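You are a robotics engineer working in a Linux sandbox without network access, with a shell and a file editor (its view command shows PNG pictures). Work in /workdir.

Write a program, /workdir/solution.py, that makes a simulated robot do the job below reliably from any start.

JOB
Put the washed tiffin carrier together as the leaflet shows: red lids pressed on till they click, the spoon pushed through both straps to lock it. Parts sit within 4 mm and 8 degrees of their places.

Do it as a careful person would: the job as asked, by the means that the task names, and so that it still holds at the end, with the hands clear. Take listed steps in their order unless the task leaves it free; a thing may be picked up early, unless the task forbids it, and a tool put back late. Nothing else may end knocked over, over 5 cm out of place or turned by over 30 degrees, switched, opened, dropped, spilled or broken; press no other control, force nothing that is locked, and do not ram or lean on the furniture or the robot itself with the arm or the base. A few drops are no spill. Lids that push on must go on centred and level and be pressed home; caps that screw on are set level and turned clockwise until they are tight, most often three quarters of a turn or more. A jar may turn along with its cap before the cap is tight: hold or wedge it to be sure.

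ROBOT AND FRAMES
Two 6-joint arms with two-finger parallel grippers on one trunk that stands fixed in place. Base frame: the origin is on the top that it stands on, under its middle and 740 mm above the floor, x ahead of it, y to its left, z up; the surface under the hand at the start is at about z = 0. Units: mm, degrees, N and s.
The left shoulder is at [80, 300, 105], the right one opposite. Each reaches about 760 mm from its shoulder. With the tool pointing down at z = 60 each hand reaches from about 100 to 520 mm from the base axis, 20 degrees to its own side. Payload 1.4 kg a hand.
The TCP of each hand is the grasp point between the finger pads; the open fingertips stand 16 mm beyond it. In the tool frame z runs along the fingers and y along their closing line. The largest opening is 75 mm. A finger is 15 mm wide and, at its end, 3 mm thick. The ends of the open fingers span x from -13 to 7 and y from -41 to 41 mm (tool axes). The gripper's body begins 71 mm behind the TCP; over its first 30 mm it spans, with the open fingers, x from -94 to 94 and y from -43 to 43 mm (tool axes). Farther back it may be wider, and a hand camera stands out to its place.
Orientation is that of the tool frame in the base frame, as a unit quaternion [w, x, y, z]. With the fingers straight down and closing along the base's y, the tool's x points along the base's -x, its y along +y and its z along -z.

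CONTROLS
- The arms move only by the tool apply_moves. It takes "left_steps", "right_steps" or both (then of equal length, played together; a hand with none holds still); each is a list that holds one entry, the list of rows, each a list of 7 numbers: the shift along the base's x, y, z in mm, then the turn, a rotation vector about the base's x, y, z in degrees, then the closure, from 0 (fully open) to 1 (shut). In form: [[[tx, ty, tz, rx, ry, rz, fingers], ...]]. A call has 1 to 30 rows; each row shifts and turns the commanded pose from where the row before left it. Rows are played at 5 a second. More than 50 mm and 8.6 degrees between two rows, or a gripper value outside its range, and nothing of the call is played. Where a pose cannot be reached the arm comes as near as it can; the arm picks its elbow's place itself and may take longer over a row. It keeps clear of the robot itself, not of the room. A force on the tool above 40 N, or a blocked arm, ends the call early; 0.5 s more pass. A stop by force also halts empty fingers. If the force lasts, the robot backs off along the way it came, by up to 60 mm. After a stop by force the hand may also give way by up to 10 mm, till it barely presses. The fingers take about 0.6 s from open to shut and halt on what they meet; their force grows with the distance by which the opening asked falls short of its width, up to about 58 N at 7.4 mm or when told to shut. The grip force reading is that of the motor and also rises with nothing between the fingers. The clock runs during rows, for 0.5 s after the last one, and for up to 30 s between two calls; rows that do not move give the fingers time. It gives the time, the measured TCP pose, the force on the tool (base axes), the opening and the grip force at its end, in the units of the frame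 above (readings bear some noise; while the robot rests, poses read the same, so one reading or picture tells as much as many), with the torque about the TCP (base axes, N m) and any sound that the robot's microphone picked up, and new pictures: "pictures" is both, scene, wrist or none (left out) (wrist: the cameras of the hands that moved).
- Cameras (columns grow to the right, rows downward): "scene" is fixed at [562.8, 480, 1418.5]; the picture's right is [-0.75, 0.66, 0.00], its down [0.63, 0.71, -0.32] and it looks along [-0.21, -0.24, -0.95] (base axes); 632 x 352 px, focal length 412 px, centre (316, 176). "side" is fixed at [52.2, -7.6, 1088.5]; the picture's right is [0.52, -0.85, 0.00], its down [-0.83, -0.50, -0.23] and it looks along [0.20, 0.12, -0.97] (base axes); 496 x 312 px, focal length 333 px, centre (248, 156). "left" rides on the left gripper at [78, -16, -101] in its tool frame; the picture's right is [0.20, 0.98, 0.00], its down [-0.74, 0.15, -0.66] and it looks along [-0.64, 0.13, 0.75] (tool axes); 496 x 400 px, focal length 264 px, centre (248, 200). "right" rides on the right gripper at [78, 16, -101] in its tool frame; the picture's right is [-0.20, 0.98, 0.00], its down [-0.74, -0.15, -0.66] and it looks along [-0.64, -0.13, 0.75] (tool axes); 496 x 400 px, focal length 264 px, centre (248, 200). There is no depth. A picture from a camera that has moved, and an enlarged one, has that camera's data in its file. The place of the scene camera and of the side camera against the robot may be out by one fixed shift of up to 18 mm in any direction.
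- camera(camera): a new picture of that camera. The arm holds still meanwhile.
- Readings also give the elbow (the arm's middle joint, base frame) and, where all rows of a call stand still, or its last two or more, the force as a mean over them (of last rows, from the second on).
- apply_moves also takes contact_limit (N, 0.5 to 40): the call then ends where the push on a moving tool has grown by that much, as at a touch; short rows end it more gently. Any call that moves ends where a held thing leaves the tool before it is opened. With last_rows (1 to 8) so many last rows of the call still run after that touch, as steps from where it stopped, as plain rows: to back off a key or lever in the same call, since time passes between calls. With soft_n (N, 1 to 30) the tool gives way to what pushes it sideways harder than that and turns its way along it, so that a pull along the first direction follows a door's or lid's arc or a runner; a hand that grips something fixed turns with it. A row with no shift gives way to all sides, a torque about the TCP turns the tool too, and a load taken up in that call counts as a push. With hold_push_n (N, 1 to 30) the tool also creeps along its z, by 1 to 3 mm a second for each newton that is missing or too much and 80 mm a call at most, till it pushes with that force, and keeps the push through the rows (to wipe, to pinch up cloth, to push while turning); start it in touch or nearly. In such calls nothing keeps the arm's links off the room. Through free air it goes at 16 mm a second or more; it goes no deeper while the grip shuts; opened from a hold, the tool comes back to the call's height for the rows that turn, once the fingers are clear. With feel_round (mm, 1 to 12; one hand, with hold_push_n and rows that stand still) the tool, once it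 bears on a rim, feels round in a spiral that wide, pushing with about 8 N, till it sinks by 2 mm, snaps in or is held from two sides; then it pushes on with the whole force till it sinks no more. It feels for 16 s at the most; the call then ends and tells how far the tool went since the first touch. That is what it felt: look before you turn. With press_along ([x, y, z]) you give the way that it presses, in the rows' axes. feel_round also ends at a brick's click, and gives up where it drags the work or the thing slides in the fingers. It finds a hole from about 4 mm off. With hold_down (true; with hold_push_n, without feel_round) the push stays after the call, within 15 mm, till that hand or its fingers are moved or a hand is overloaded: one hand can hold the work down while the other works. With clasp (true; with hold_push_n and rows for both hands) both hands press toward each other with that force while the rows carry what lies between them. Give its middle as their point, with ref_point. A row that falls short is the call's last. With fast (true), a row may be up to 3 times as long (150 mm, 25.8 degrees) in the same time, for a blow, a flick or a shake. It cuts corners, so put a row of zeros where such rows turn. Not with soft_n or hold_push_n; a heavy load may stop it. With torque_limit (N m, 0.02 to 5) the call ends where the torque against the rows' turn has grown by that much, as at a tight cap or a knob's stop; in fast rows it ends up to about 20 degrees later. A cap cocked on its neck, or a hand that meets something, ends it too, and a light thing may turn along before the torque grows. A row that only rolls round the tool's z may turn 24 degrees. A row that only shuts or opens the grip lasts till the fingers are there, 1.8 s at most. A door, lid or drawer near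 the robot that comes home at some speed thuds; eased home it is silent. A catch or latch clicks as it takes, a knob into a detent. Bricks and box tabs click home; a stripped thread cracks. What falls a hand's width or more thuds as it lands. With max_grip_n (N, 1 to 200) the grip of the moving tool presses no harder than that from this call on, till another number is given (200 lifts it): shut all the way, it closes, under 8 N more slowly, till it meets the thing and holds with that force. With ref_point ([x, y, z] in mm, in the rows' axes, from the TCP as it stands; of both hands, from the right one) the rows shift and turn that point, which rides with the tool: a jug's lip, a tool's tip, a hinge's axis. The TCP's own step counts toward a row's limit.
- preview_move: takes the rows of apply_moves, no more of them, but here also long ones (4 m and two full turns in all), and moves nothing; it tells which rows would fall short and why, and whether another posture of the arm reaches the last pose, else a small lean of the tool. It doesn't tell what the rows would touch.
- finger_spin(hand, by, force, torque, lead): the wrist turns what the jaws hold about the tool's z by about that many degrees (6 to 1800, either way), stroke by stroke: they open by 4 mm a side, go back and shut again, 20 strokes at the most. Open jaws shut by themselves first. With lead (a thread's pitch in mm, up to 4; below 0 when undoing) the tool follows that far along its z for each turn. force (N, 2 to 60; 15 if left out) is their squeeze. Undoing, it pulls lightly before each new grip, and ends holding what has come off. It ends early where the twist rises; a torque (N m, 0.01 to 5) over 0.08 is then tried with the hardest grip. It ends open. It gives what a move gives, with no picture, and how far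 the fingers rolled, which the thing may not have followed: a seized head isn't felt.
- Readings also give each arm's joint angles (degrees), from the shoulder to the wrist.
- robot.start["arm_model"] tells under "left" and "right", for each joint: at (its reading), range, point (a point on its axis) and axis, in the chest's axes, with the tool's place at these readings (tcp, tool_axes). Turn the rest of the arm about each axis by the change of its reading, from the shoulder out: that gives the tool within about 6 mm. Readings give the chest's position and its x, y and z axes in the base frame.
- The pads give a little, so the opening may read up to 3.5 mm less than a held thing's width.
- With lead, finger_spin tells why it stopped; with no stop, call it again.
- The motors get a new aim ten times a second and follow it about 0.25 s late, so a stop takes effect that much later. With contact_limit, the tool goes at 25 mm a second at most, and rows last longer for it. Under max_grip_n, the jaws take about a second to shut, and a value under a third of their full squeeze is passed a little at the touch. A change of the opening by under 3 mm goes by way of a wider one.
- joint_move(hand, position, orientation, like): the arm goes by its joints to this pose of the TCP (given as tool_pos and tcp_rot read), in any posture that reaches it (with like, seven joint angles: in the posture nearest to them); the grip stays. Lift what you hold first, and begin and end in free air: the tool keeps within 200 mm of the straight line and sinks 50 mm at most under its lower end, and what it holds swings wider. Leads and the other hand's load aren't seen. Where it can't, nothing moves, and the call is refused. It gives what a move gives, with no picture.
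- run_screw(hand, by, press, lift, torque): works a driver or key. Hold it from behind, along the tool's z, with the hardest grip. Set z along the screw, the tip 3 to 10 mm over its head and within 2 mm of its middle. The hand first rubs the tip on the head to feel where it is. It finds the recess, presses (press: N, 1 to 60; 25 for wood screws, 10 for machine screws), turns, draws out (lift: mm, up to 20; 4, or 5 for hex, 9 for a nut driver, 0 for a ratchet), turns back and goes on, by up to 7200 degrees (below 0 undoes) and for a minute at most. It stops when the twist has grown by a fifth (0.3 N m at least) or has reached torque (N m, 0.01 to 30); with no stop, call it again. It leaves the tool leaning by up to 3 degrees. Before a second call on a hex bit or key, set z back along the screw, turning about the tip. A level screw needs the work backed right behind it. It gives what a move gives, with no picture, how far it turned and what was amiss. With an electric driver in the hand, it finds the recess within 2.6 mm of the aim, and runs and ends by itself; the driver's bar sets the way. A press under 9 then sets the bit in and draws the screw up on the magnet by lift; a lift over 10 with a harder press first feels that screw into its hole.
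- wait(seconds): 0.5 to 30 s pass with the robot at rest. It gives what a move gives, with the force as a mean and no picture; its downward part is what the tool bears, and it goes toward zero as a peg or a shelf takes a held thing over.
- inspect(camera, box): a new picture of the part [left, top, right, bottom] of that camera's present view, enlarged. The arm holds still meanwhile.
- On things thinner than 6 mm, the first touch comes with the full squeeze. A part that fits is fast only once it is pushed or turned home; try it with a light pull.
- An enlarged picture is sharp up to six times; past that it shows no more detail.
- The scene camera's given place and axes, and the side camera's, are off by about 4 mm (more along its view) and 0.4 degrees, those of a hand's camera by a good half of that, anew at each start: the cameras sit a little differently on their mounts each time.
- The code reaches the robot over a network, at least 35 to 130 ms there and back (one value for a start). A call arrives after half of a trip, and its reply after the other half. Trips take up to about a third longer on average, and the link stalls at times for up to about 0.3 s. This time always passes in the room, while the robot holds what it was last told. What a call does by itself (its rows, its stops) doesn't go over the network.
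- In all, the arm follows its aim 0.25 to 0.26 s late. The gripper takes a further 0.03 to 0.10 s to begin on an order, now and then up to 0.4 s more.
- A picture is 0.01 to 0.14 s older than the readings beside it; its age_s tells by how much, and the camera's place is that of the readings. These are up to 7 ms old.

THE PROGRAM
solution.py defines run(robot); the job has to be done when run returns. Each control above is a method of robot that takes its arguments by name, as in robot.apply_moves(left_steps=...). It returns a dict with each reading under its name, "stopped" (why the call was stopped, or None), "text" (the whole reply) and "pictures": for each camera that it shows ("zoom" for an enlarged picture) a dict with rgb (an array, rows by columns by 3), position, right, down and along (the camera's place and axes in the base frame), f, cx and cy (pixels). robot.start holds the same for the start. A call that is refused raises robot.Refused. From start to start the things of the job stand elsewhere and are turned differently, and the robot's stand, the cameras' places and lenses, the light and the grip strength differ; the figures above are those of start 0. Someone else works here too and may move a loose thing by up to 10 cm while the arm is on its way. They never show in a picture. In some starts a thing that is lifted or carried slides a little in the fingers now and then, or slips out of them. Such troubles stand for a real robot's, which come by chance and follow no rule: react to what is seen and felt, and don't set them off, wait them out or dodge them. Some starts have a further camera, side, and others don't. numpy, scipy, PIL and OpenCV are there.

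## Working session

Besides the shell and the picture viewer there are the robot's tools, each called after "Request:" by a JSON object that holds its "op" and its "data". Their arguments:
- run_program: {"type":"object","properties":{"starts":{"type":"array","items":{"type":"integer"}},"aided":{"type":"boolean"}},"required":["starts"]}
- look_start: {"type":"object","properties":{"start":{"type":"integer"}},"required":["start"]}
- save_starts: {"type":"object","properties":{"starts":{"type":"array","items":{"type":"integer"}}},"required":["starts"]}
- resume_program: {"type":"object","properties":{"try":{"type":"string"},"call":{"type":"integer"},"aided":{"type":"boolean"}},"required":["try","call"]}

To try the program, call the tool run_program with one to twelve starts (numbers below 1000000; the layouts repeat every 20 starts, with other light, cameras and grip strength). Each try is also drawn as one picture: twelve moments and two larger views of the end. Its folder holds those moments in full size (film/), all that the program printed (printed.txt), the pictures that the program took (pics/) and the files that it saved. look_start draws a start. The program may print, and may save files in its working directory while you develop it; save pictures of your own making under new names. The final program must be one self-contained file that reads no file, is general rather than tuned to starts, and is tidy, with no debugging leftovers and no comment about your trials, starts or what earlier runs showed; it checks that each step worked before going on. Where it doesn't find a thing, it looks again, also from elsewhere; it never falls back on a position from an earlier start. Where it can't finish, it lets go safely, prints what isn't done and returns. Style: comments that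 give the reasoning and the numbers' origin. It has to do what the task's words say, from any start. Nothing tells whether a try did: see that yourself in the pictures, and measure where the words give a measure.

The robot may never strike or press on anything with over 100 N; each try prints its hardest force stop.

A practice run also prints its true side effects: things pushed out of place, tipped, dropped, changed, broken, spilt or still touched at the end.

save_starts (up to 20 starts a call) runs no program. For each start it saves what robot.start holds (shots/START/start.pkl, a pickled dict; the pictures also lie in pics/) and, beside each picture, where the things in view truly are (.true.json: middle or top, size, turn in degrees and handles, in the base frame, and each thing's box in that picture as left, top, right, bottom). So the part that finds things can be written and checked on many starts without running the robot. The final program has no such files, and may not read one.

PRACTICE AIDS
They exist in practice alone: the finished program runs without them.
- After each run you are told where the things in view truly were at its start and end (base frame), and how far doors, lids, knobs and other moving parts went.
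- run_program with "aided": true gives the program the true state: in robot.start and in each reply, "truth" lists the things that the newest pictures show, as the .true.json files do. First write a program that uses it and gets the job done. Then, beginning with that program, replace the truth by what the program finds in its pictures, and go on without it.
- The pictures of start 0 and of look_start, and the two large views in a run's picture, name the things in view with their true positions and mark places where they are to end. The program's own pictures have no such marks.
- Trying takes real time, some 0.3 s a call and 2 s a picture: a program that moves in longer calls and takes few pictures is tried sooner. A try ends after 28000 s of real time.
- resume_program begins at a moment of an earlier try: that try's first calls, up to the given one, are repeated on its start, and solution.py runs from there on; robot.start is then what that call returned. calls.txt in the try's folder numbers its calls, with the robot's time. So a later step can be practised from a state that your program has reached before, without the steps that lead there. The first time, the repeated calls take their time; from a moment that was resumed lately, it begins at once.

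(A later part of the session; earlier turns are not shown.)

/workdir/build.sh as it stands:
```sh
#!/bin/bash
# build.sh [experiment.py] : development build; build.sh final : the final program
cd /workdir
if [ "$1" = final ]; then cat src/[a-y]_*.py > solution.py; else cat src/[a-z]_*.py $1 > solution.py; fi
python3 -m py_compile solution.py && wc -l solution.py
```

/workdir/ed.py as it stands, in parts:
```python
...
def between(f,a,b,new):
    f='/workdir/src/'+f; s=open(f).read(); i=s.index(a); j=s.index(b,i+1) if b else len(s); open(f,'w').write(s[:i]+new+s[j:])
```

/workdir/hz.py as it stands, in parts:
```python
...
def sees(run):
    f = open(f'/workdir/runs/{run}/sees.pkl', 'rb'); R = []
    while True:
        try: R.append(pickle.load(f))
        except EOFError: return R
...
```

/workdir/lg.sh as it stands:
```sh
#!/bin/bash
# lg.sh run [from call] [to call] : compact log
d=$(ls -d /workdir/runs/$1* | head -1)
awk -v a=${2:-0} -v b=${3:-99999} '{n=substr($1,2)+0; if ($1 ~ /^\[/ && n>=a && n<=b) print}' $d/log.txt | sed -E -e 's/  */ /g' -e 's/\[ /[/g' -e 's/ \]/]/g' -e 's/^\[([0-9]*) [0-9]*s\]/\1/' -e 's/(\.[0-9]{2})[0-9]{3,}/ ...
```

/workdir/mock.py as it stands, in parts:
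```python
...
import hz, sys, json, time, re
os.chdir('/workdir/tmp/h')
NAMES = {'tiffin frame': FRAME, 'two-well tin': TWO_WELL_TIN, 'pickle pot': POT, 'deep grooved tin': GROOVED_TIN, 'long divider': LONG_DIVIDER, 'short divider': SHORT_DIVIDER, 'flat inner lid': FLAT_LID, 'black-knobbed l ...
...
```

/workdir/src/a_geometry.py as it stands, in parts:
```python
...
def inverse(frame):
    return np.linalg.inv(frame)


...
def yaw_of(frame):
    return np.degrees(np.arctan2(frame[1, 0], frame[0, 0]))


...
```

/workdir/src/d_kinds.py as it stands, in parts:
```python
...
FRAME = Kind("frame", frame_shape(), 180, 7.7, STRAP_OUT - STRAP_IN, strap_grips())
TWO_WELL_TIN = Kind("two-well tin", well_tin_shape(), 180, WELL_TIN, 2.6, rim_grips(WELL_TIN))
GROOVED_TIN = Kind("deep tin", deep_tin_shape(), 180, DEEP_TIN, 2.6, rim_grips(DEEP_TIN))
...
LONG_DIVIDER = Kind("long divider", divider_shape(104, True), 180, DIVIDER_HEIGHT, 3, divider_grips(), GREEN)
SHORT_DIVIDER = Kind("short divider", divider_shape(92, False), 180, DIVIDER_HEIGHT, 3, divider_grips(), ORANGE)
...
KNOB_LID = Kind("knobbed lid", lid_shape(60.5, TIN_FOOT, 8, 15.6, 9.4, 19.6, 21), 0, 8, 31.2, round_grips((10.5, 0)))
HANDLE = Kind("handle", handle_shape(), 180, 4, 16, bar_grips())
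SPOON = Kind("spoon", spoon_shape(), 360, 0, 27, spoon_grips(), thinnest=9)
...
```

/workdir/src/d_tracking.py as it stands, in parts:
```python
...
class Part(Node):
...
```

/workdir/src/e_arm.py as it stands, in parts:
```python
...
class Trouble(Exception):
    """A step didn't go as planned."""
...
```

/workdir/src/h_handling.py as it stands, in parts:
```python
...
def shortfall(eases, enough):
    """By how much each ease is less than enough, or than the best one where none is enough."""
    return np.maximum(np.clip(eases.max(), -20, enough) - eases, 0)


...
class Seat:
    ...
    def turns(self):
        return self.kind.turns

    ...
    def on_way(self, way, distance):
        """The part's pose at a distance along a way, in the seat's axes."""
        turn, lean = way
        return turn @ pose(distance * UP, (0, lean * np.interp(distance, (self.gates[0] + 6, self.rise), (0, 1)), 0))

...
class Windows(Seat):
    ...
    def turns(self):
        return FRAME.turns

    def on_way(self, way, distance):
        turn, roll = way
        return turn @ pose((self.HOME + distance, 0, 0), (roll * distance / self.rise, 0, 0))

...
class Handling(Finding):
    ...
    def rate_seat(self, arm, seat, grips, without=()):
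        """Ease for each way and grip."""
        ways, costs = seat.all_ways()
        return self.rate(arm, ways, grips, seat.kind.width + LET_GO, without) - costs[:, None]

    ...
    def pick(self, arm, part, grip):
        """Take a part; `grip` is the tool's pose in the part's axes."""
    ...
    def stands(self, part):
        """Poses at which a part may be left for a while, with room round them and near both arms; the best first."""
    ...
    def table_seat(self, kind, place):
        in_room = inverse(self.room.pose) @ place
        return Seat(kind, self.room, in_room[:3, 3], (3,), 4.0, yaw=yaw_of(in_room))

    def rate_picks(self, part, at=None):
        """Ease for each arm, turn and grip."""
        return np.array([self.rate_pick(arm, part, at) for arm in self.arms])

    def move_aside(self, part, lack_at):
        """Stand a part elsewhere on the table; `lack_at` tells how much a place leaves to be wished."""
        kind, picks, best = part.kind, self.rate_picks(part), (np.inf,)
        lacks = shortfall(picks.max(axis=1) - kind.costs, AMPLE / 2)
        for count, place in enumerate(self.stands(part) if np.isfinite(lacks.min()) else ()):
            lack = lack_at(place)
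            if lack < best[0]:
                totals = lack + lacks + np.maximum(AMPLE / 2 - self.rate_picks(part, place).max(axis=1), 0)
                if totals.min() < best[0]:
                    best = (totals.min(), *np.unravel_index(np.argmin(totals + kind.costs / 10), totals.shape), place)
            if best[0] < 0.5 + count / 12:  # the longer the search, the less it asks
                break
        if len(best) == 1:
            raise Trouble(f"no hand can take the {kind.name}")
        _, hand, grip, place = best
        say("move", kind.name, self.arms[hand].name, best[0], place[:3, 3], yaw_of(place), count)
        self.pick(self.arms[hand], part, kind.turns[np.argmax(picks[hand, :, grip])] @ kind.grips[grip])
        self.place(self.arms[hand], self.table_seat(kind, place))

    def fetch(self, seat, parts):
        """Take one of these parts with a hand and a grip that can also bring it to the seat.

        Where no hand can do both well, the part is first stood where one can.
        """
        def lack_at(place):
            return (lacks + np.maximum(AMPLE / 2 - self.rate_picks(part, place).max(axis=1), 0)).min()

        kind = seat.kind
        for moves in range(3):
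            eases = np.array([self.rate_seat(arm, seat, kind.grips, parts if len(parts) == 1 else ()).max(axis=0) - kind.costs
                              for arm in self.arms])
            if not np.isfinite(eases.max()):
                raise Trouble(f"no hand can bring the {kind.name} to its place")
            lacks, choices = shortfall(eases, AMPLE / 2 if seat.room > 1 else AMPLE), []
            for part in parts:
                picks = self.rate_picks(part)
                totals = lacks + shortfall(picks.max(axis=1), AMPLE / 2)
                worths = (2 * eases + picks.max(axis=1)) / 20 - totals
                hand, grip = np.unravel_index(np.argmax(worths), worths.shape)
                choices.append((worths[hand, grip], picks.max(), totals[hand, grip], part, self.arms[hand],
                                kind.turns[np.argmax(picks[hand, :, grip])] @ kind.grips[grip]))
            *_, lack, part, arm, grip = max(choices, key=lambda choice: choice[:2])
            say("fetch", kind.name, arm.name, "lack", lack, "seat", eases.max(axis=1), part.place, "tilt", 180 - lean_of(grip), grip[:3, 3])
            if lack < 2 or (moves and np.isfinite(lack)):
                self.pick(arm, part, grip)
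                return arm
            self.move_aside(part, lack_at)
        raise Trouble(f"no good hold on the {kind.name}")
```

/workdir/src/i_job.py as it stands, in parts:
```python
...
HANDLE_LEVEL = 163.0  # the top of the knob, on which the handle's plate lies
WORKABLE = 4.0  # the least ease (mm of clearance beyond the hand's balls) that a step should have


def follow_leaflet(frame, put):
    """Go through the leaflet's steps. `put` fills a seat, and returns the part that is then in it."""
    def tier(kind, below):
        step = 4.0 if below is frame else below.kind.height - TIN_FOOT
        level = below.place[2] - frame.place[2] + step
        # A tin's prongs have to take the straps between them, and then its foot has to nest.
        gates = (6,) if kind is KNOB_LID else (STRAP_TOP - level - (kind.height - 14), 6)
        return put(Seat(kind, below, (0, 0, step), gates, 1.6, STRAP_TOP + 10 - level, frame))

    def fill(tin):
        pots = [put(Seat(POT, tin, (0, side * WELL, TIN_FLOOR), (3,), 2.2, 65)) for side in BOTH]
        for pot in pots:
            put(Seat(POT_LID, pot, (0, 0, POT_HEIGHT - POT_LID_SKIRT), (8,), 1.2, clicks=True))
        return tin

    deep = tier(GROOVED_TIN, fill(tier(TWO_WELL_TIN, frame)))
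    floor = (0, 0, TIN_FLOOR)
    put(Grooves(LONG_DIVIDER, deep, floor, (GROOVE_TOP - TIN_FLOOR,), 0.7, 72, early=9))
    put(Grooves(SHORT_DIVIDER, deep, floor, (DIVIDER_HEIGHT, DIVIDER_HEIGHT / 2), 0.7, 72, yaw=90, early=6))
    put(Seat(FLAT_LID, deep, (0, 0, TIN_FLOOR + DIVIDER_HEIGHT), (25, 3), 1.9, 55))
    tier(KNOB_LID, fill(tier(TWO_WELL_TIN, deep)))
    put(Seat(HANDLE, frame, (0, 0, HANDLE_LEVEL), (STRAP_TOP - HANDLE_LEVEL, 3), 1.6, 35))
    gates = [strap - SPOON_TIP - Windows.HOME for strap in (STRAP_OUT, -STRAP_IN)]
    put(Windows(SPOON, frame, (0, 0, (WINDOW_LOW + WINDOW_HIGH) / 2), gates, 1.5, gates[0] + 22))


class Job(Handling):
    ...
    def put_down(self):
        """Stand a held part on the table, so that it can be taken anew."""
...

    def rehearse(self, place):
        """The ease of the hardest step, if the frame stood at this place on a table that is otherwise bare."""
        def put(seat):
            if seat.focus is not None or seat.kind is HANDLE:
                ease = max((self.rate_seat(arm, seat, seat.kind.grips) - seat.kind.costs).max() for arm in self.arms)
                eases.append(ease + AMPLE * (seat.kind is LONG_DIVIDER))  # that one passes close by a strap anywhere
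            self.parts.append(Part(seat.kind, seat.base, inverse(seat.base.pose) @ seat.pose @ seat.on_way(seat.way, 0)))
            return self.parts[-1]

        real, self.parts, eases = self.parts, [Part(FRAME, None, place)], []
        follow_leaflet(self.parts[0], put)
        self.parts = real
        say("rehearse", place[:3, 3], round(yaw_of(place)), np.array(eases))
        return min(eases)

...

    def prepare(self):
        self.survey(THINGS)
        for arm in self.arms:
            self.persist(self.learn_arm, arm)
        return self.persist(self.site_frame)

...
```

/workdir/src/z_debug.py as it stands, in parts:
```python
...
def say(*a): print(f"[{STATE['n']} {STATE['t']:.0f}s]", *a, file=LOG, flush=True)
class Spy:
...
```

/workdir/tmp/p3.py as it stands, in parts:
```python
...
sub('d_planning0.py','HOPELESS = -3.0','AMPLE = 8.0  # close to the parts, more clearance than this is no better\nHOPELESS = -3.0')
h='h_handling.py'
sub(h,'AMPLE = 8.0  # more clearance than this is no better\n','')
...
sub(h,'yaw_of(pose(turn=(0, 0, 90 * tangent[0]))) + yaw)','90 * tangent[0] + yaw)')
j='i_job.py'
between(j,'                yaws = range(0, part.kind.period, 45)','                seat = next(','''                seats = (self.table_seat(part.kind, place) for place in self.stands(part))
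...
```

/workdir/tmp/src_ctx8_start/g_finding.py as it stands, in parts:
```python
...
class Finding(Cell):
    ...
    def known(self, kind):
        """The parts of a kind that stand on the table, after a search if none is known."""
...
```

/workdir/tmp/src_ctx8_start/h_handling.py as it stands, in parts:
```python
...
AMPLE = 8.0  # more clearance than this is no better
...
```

```bash
cd /workdir && cat > tmp/p4.py <<'EOF'
import sys; sys.path.insert(0,'/workdir')
from ed import *
h='h_handling.py'
between(h,'    def move_aside(','    def fetch(','''    def move_aside(self, part, lack_at, to_beat=np.inf):
        """Stand a part at a better place, if there is one; `lack_at` tells how much a place leaves to be wished."""
        kind, picks, best = part.kind, self.rate_picks(part), (to_beat,)
        lacks = shortfall(picks.max(axis=1) - kind.costs, AMPLE / 2)
        for count, place in enumerate(self.stands(part)[:150] if np.isfinite(lacks.min()) else ()):
            lack = lack_at(place)
            if lack < best[0]:
                totals = lack + lacks + np.maximum(AMPLE / 2 - self.rate_picks(part, place).max(axis=1), 0)
                if totals.min() < best[0]:
                    best = (totals.min(), *np.unravel_index(np.argmin(totals + kind.costs / 10), totals.shape), place)
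            if len(best) > 1 and best[0] < 0.5 + count / 12:  # the longer the search, the less it asks
                break
        if len(best) == 1:
            return False
        _, hand, grip, place = best
        say("move", kind.name, self.arms[hand].name, best[0], place[:3, 3], yaw_of(place), count)
        self.pick(self.arms[hand], part, kind.turns[np.argmax(picks[hand, :, grip])] @ kind.grips[grip])
        self.place(self.arms[hand], self.table_seat(kind, place))
        return True

''')
between(h,'            if lack < 2 or (moves',None,'''            if lack > 2 and (not moves or lack == np.inf) and self.move_aside(part, lack_at, lack - 1.5):
                continue
            if lack < np.inf:
                self.pick(arm, part, grip)
                return arm
            break
        raise Trouble(f"no hand gets a good hold on the {kind.name}")
''')
j='i_job.py'
between(j,'    def rehearse(','    def prepare(','''    def rehearse(self, place, tolls):
        """What the hardest step would lack if the frame stood at this place. `tolls` holds one for each kind and arm."""
        def put(seat):
            if seat.kind in tolls:
                eases = [(self.rate_seat(arm, seat, seat.kind.grips) - seat.kind.costs).max() for arm in self.arms]
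                lacks.append(AMPLE * (seat.kind is not LONG_DIVIDER) - max(eases - tolls[seat.kind]))  # it passes close by a strap anywhere
            self.parts.append(Part(seat.kind, seat.base, inverse(seat.base.pose) @ seat.pose @ seat.on_way(seat.way, 0)))
            return self.parts[-1]

        real, self.parts, lacks = self.parts, [Part(FRAME, None, place)], [0.0]
        follow_leaflet(self.parts[0], put)
        self.parts = real
        say("rehearse", place[:3, 3], round(yaw_of(place)), np.array(lacks))
        return max(lacks)

    def site_frame(self):
        """Leave the frame where it stands, unless a later step would be hard or out of reach there."""
        self.put_down()
        frame, tolls = self.known(FRAME)[0], {}
        # Small parts are easily passed from hand to hand; for a large one there may be no room on the table.
        for kind in (TWO_WELL_TIN, GROOVED_TIN, KNOB_LID, LONG_DIVIDER, SHORT_DIVIDER, HANDLE, SPOON):
            takes = self.rate_picks(self.known(kind)[0]).max(axis=(1, 2)) > 0
            tolls[kind] = np.where(takes, 0, 6 if kind.circle else 0.5)
        lack = self.rehearse(frame.pose, tolls)
        if lack > AMPLE / 2:
            self.move_aside(frame, lambda place: self.rehearse(place, tolls), lack - 1.5)
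        return frame

''')
between(j,'WORKABLE = ','\n\ndef follow','')
EOF
python3 tmp/p4.py; (V=1 timeout 570 python3 mock.py 3 5 2>&1 | grep "rehearse\|move\|DONE\|FAIL\|rror\|TROU" > tmp/m1.txt &  timeout 570 python3 mock.py 16 17 18 19 12 > tmp/m2.txt 2>&1; wait); cat tmp/m1.txt tmp/m2.txt | uniq -c | cut -c6-200
```

```text
 1    rehearse [229. 152.   0.] 3 [ 0.   -0.44 -3.2   0.26 -1.5  -4.   -3.8  -2.74  5.15]
 1    rehearse [210. 140.   0.] 0 [ 0.   -0.44 -3.2   0.26 -1.64 -4.   -3.8  -1.54  2.43]
 1    rehearse [210. 140.   0.] 30 [ 0.   -2.4  -2.4   1.24 -1.23 -3.78 -3.8  -3.24  0.28]
 1    rehearse [210. 140.   0.] 60 [ 0.    2.8   3.15 -0.13 -1.14 -3.78 -3.8  -3.56 -1.81]
 1    rehearse [210. 140.   0.] 90 [ 0.    2.8  -2.3   0.26 -1.14 -4.   -3.8  -3.24 -2.31]
 1    rehearse [210. 140.   0.] 120 [ 0.   -3.2  -3.38  0.26 -1.64 -4.   -3.8  -3.38 -0.86]
 1    move frame right 0.3 [210. 140.   0.] 120.0 4
 1    move long divider right 0.0 [330. -80.   4.] 0.0 0
 1 3 DONE calls 793 pics 175 robot s 1021 cpu 36
 1    rehearse [304. 150.   0.] -5 [ 0.   -3.2  -3.38  0.26 -1.14 -4.   -3.8  -3.38 10.53]
 1    rehearse [290. 140.   0.] 0 [ 0.   -3.2  -3.38  0.26 -1.23 -4.   -3.8  -3.38 11.6 ]
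 1    rehearse [290. 140.   0.] 30 [ 0.   -3.2  -3.2   0.26 -1.14 -4.   -3.8  -2.92  7.51]
 1    rehearse [290. 140.   0.] 60 [ 0.   -2.4  -2.4   1.09 -1.14 -3.78 -3.8  -3.24 -1.81]
 1    rehearse [290. 140.   0.] 90 [ 0.   -3.2  -3.2   0.26 -1.14 -4.   -3.8  -2.96 -2.31]
 1    move frame left 0.3 [290. 140.   0.] 90.0 3
 1    move pot left 0.0 [350. -20.   4.] 0.0 0
 1    move long divider right 0.0 [370. -40.   4.] 0.0 0
 1    move short divider right 0.0 [370. -60.   4.] 0.0 0
 2    move pot right 0.0 [350. -20.   4.] 0.0 0
 1 5 DONE calls 902 pics 220 robot s 1148 cpu 41
 1    move spoon right 0.0 [ 212.14 -131.3    11.2 ] 130.0 0
 1 16 DONE calls 755 pics 188 robot s 992 cpu 37
 1 Traceback (most recent call last):
 1   File "/workdir/mock.py", line 73, in <module>
 1     t = time.process_time(); STATE['n'] = 0; cell, m = build(n)
 1                                                        ~~~~~^^^
 1   File "/workdir/mock.py", line 51, in build
 1     while sum(p.kind is POT_LID for p in cell.parts) < 4: cell.parts.append(add(POT_LID, None, upright(*next(p for p in cell.stands(Part(POT_LID, None, np.eye(4))) if p[1, 3] < -100)[:3, 3])))
 1                                                                                                         ~~~~^^^^^^^^^^^^^^^^^^^^^^^^^^^^^^^^^^^^^^^^^^^^^^^^^^^^^^^^^^^^^^^^^^^^^^^^^^
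 1 StopIteration
```

```bash
cd /workdir && sed -i 's/upright(\*next(p for p in cell.stands(Part(POT_LID, None, np.eye(4))) if p\[1, 3\] < -100)\[:3, 3\])/min(cell.stands(Part(POT_LID, None, np.eye(4)))[:30], key=lambda p: p[1, 3])/' mock.py && (timeout 570 python3 mock.py 17 18 > tmp/m1.txt 2>&1 &  timeout 570 python3 mock.py 19 12 > tmp/m2.txt 2>&1; wait); cat tmp/m1.txt tmp/m2.txt | grep -v move; cat > e8.py <<'EOF'
def run(robot):
    try: cell = Job(Spy(robot)); cell.prepare(); print('DONE')
    except Exception: say(traceback.format_exc()); print(traceback.format_exc()[-200:])
EOF
./build.sh e8.py
```

```text
17 DONE calls 757 pics 188 robot s 1012 cpu 37
18 DONE calls 802 pics 198 robot s 1031 cpu 35
19 DONE calls 756 pics 188 robot s 994 cpu 36
12 DONE calls 911 pics 216 robot s 1189 cpu 36
2646 solution.py
```

Request:
{"op": "run_program", "data": {"starts": [23], "aided": true}}

```text
start 23: the program ran to its end; ended at 173 s after 161 calls; force stops 0; side effects: none; picture: runs/022_start23/film.png
truly, at the start (base frame, mm): tiffin frame middle [229.0, 152.0, 92.0], turned 3.0 degrees; two-well tin middle [290.0, 330.0, 28.0], turned -50.0 degrees; pickle pot middle [579.0, -146.0, 15.0], turned -58.0 degrees; pickle pot middle [586.0, -272.0, 15.0], turned 15.0 degrees; two-well tin middle [290.0, 490.0, 28.0], turned -50.0 degrees; pickle pot middle [57.0, -89.0, 15.0], turned 162.0 degrees; pickle pot middle [494.0, -279.0, 19.0], turned 7.0 degrees; deep grooved tin middle [450.0, 330.0, 33.0], turned -50.0 degrees; long divider middle [495.0, -180.0, 18.0], turned -90.0 degrees; short divider middle [445.0, -180.0, 18.0], turned -90.0 degrees; flat inner lid middle [468.0, -25.0, 11.0], turned -90.0 degrees; black-knobbed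 lid middle [450.0, 490.0, 15.0], turned -90.0 degrees; carrying handle middle [336.0, -362.0, 28.0], turned 169.0 degrees; locking spoon middle [235.0, -90.0, 14.0], turned -90.0 degrees; pickle pot lid middle [475.0, 125.0, 5.0], turned 172.0 degrees; pickle pot lid middle [319.0, 24.0, 9.0], turned 104.0 degrees
truly, at the end (base frame, mm): tiffin frame middle [164.0, 157.0, 92.0], turned -59.0 degrees; two-well tin middle [290.0, 330.0, 28.0], turned -50.0 degrees; pickle pot middle [579.0, -146.0, 15.0], turned -58.0 degrees; pickle pot middle [586.0, -272.0, 15.0], turned 15.0 degrees; two-well tin middle [290.0, 490.0, 28.0], turned -50.0 degrees; pickle pot middle [57.0, -89.0, 15.0], turned 162.0 degrees; pickle pot middle [494.0, -279.0, 19.0], turned 7.0 degrees; deep grooved tin middle [450.0, 330.0, 33.0], turned -50.0 degrees; long divider middle [495.0, -180.0, 18.0], turned -90.0 degrees; short divider middle [445.0, -180.0, 18.0], turned -90.0 degrees; flat inner lid middle [468.0, -25.0, 11.0], turned -90.0 degrees; black-knobbed lid middle [450.0, 490.0, 15.0], turned -90.0 degrees; carrying handle middle [336.0, -362.0, 28.0], turned 169.0 degrees; locking spoon middle [235.0, -90.0, 14.0], turned -90.0 degrees; pickle pot lid middle [475.0, 125.0, 5.0], turned 172.0 degrees; pickle pot lid middle [319.0, 24.0, 9.0], turned 104.0 degrees
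DONE
```

```bash
cd /workdir; ./lg.sh 022 | grep -v "glide\|see " | tail -42 | cut -c1-120
```

```text
12 found yellow tray [368. 394. -0.] 0 0.72
12 found cream tray [366. -141. -0.] 0 0.98
12 found knobbed lid [450. 474. 4.] 0 0.92
12 found two-well tin [289. 317. 4.] 130 0.85
12 found flat lid [465. -38. 4.] 0 0.82
12 found deep tin [449. 316. 4.] 130 0.8
12 found frame [228. 140. -0.] 2 0.8
12 found two-well tin [291. 477. 4.] 129 0.78
12 found red lid [62. 87. -0.] 0 1.0
12 found red lid [474. 112. -0.] 0 0.99
12 found red lid [318. 12. 4.] 0 0.99
12 found red lid [352. -230. 4.] 0 0.99
12 found short divider [-101. -301. 0.] 88 0.85
12 found handle [333. -375. -0.] 169 0.82
12 found long divider [494. -194. 4.] 89 0.75
12 found pot [56. -99. -0.] 0 0.93
12 found spoon [234. -103. 14.] -90 0.88
12 found pot [493. -293. 4.] 0 0.83
36 found pot [585. -287. -0.] 0 0.73
66 found pot [562. -148. -0.] 0 0.78
89 rehearse [227.73 152.12 0.13] 3 [0. -0.45 -3.2 0.25 -1.23 -4. -3.8 -1.92 4.11]
89 rehearse [210. 140. 0.] 0 [0. 0.49 -3.2 0.26 -1.64 -4. -3.8 -1.22 1.92]
89 rehearse [210. 140. 0.] 30 [0. -2.4 -2.4 1.76 -1.23 -3.78 -3.8 -2.92 0.28]
89 rehearse [210. 140. 0.] 60 [0. 2.8 3.6 0.35 -1.14 -3.78 -3.8 -3.24 -0.41]
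89 rehearse [210. 140. 0.] 90 [0. 2.8 -2.3 0.26 -1.14 -4. -3.8 -3.24 -2.31]
89 rehearse [210. 140. 0.] 120 [0. -3.2 -3.38 0.26 -1.23 -4. -3.8 -3.38 -0.57]
89 move frame right 0.25 [210. 140. 0.] 119.99 4
89 PICK right frame
117 width 2.9
117 PLACE right frame
119 way 1 0 12.0
154 after False [0. 0. 0. 0.]
154 TROUBLE the frame isn't where it was
161 found frame [163. 158. 0.] 122 0.73
161 rehearse [163.5 158.26 0.] 122 [0. -3.2 -3.2 1.76 -1.23 -3.36 -3.4 -3.06 -0.91]
```

```bash
cd /workdir && ./lg.sh 022 89 161 | grep -v rehearse | cut -c1-130 | awk 'NR>12' | head -75; ls runs/022_start23/pics | head -30 | tr '\n' ' '
```

```text
103 glide r z=208.7 miss [-0.6 -2. -0.3] 0.2 F [-4. -4. -4.] 
104 glide r z=208.7 miss [-0.5 -0.5 1.8] 0.2 F [4. 6. 5.] 
105 glide r z=208.7 miss [-0.5 -0.2 2.8] 0.5 F [5. 7. 5.] 
106 glide r z=208.7 miss [-0.5 -0.2 2.8] 0.5 F [5. 7. 4.] 
107 glide r z=208.7 miss [-0.5 -0.2 2.8] 0.5 F [4. 8. 4.] 
108 glide r z=208.7 miss [-0.5 -0.1 2.7] 0.5 F [4. 8. 3.] 
109 glide r z=195.8 miss [1.8 1.8 3.1] 1.1 F [4. 7. 4.] 
110 glide r z=182.8 miss [1.9 2.1 3.8] 1.1 F [5. 7. 4.] 
111 glide r z=169.9 miss [1.3 1.2 3.4] 1.2 F [5. 7. 3.] 
112 glide r z=166.9 miss [0.3 0.5 2.4] 0.7 F [6. 7. 3.] 
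113 glide r z=166.9 miss [0.3 0.6 4.] 0.8 F [3. 6. 2.] 
114 glide r z=166.9 miss [-0.4 0.9 3.2] 0.7 F [1. 2. -2.] 
116 glide r z=194.9 miss [-1.6 -0.5 0.7] 0.5 F [-6. -8. -7.] 
117 glide r z=224.9 miss [-3.8 -3.2 -1.6] 1.0 F [-3. -3. -4.] 
117 width 2.9
117 PLACE right frame
119 see 119 frame: OK 0.90/1/148 [1.1 0.9 0.1 0.5 -0.3 -0.] sd [5.8 5.5 2.8]
119 way 1 0 12.0
122 see 122 frame: OK 0.79/1/152 [-0.1 -0.2 0.4 -0. -0. -0.1] sd [0.3 0.8 1.]
123 glide r z=60.0 miss [4.4 12.7 5.8] 1.9 F [1. 3. 1.] 
124 glide r z=60.0 miss [2.2 7.8 2.9] 1.1 F [-1. -6. -7.] 
125 glide r z=60.0 miss [2.2 7.8 2.8] 1.1 F [-2. -6. -8.] 
126 glide r z=60.0 miss [2.5 7.1 2.6] 1.1 F [-3. -6. -7.] 
127 glide r z=60.0 miss [2.6 6.5 2.5] 1.1 F [-1. -6. -6.] 
128 glide r z=60.0 miss [2. 6.5 2.4] 1.0 F [-2. -5. -6.] 
129 glide r z=42.0 miss [2.5 8.6 4.8] 1.4 F [1. 8. 1.] 
130 glide r z=24.0 miss [1.4 4. 2.1] 1.0 F [1. 5. 1.] 
131 glide r z=6.0 miss [0.2 5.7 2.8] 0.6 F [1. 6. 1.] 
133 see 133 frame: OK 0.79/0/154 [-0.1 -0.1 0.2 0. 0. -0.1] sd [0.2 0.7 0.9]
134 glide r z=6.0 miss [0.2 2.6 1.3] 0.3 F [0. -2. -6.] 
135 glide r z=6.0 miss [0.3 2.2 1.1] 0.3 F [-2. -3. -5.] 
136 glide r z=6.0 miss [0.5 1.2 0.1] 0.4 F [-1. -3. -5.] 
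137 glide r z=4.0 miss [0. 0.8 -1.] 0.4 F [-1. -3. -2.] 
138 glide r z=2.0 miss [-0.3 -0.7 -1.6] 0.4 F [-1. -2. -2.] 
139 glide r z=0.0 miss [-0.9 -1.3 -1.1] 0.4 F [-0. 4. 2.] 
140 glide r z=-2.0 miss [-0.3 -2.2 -2.6] 0.4 F [-1. 1. 2.] 
141 glide r z=-4.0 miss [-2.3 -3.4 -3.9] 0.7 F [-1. 3. 8.] 
142 glide r z=163.3 miss [-0.6 -0.4 -1.4] 0.2 F [-1. -5. -6.] 
144 glide r z=196.6 miss [-2.6 -7.9 -6.4] 2.4 F [-1. -6. -4.] 
145 glide r z=226.6 miss [-1.4 -5.9 -3.] 1.9 F [-1. -5. -4.] 
148 see 148 frame: NO 0.15/8/505 0.26/12/436 [5.7 -14.2 -5.3 11.6 4. -3.5] sd [3.6 4.1 1.3]
151 see 151 frame: NO 0.27/6/558 0.41/7/524 [-3. 1.4 -0.5 0.5 4.6 -17.7] sd [3.4 4. 1.]
154 see 154 frame: NO 0.14/10/541 0.17/10/567 [-8.1 9.6 4.8 -3.9 12.6 -5.] sd [3.9 4.5 2.1]
154 after False [0. 0. 0. 0.]
154 TROUBLE the frame isn't where it was
156 glide r z=203.5 miss [-1. -2.9 -3.] 0.9 F [-1. -3. -3.] 
157 glide r z=223.5 miss [-0.7 -1.2 -0.1] 0.4 F [-1. -1. -3.] 
161 found frame [163. 158. 0.] 122 0.73
000_left.json 000_left.png 000_right.json 000_right.png 000_scene.json 000_scene.png 000_side.json 000_side.png 004_scene.json 004_scene.png 005_zoom.json 005_zoom.png 006_zoom.json 006_zoom.png 007_zoom.json 007_zoom.png 008_zoom.json 008_zoom.png 009_zoom.json 009_zoom.png 010_zoom.json 010_zoom.png 011_zoom.json 011_zoom.png 012_zoom.json 012_zoom.png 013_zoom.json 013_zoom.png 017_scene.json 017_scene.png 
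```

View /workdir/runs/022_start23/film.png

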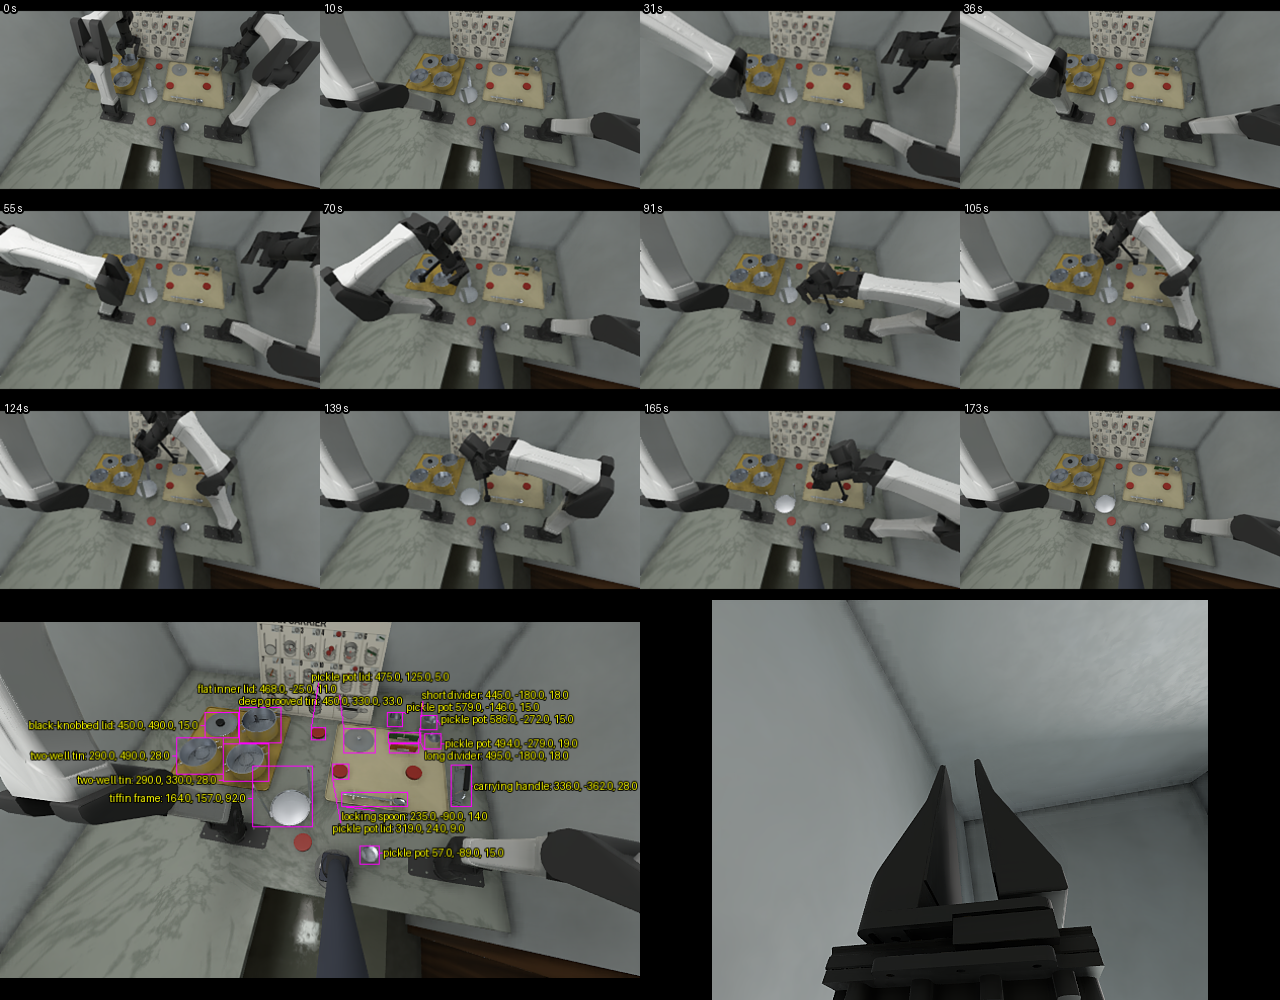

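```bash
cd /workdir && sed -n '104,106p;144p' runs/022_start23/calls.txt | cut -c1-600; ls runs/022_start23; python3 - <<'EOF'
from hz import *
R=sees('022_start23')
for r in R:
    if r['n'] in (119,122,133,148): print(r['n'],r['joints']['right'].round())
EOF
python3 - <<'EOF'
from PIL import Image
import glob
fs=sorted(glob.glob('/workdir/runs/022_start23/film/*'));print(fs)
EOF
```

```text
104 111.8 s apply_moves
105 112.6 s apply_moves
106 113.3 s apply_moves
144 151.4 s apply_moves
calls.txt
film
film.png
log.txt
pics
printed.txt
sees.pkl
solution.py
state_0089.pkl
state_0117.pkl
119 [ 59.  45.  20.  78.  71. -28.]
122 [ 73.  15.  68.  66. 116.  35.]
133 [ 72.  11.  85.  50. 116.  35.]
148 [ 79.  14.  78.  55. 112.  33.]
['/workdir/runs/022_start23/film/00_0s.png', '/workdir/runs/022_start23/film/01_10s.png', '/workdir/runs/022_start23/film/02_31s.png', '/workdir/runs/022_start23/film/03_36s.png', '/workdir/runs/022_start23/film/04_55s.png', '/workdir/runs/022_start23/film/05_70s.png', '/workdir/runs/022_start23/film/06_91s.png', '/workdir/runs/022_start23/film/07_105s.png', '/workdir/runs/022_start23/film/08_124s.png', '/workdir/runs/022_start23/film/09_139s.png', '/workdir/runs/022_start23/film/10_165s.png', '/workdir/runs/022_start23/film/11_173s.png']
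```

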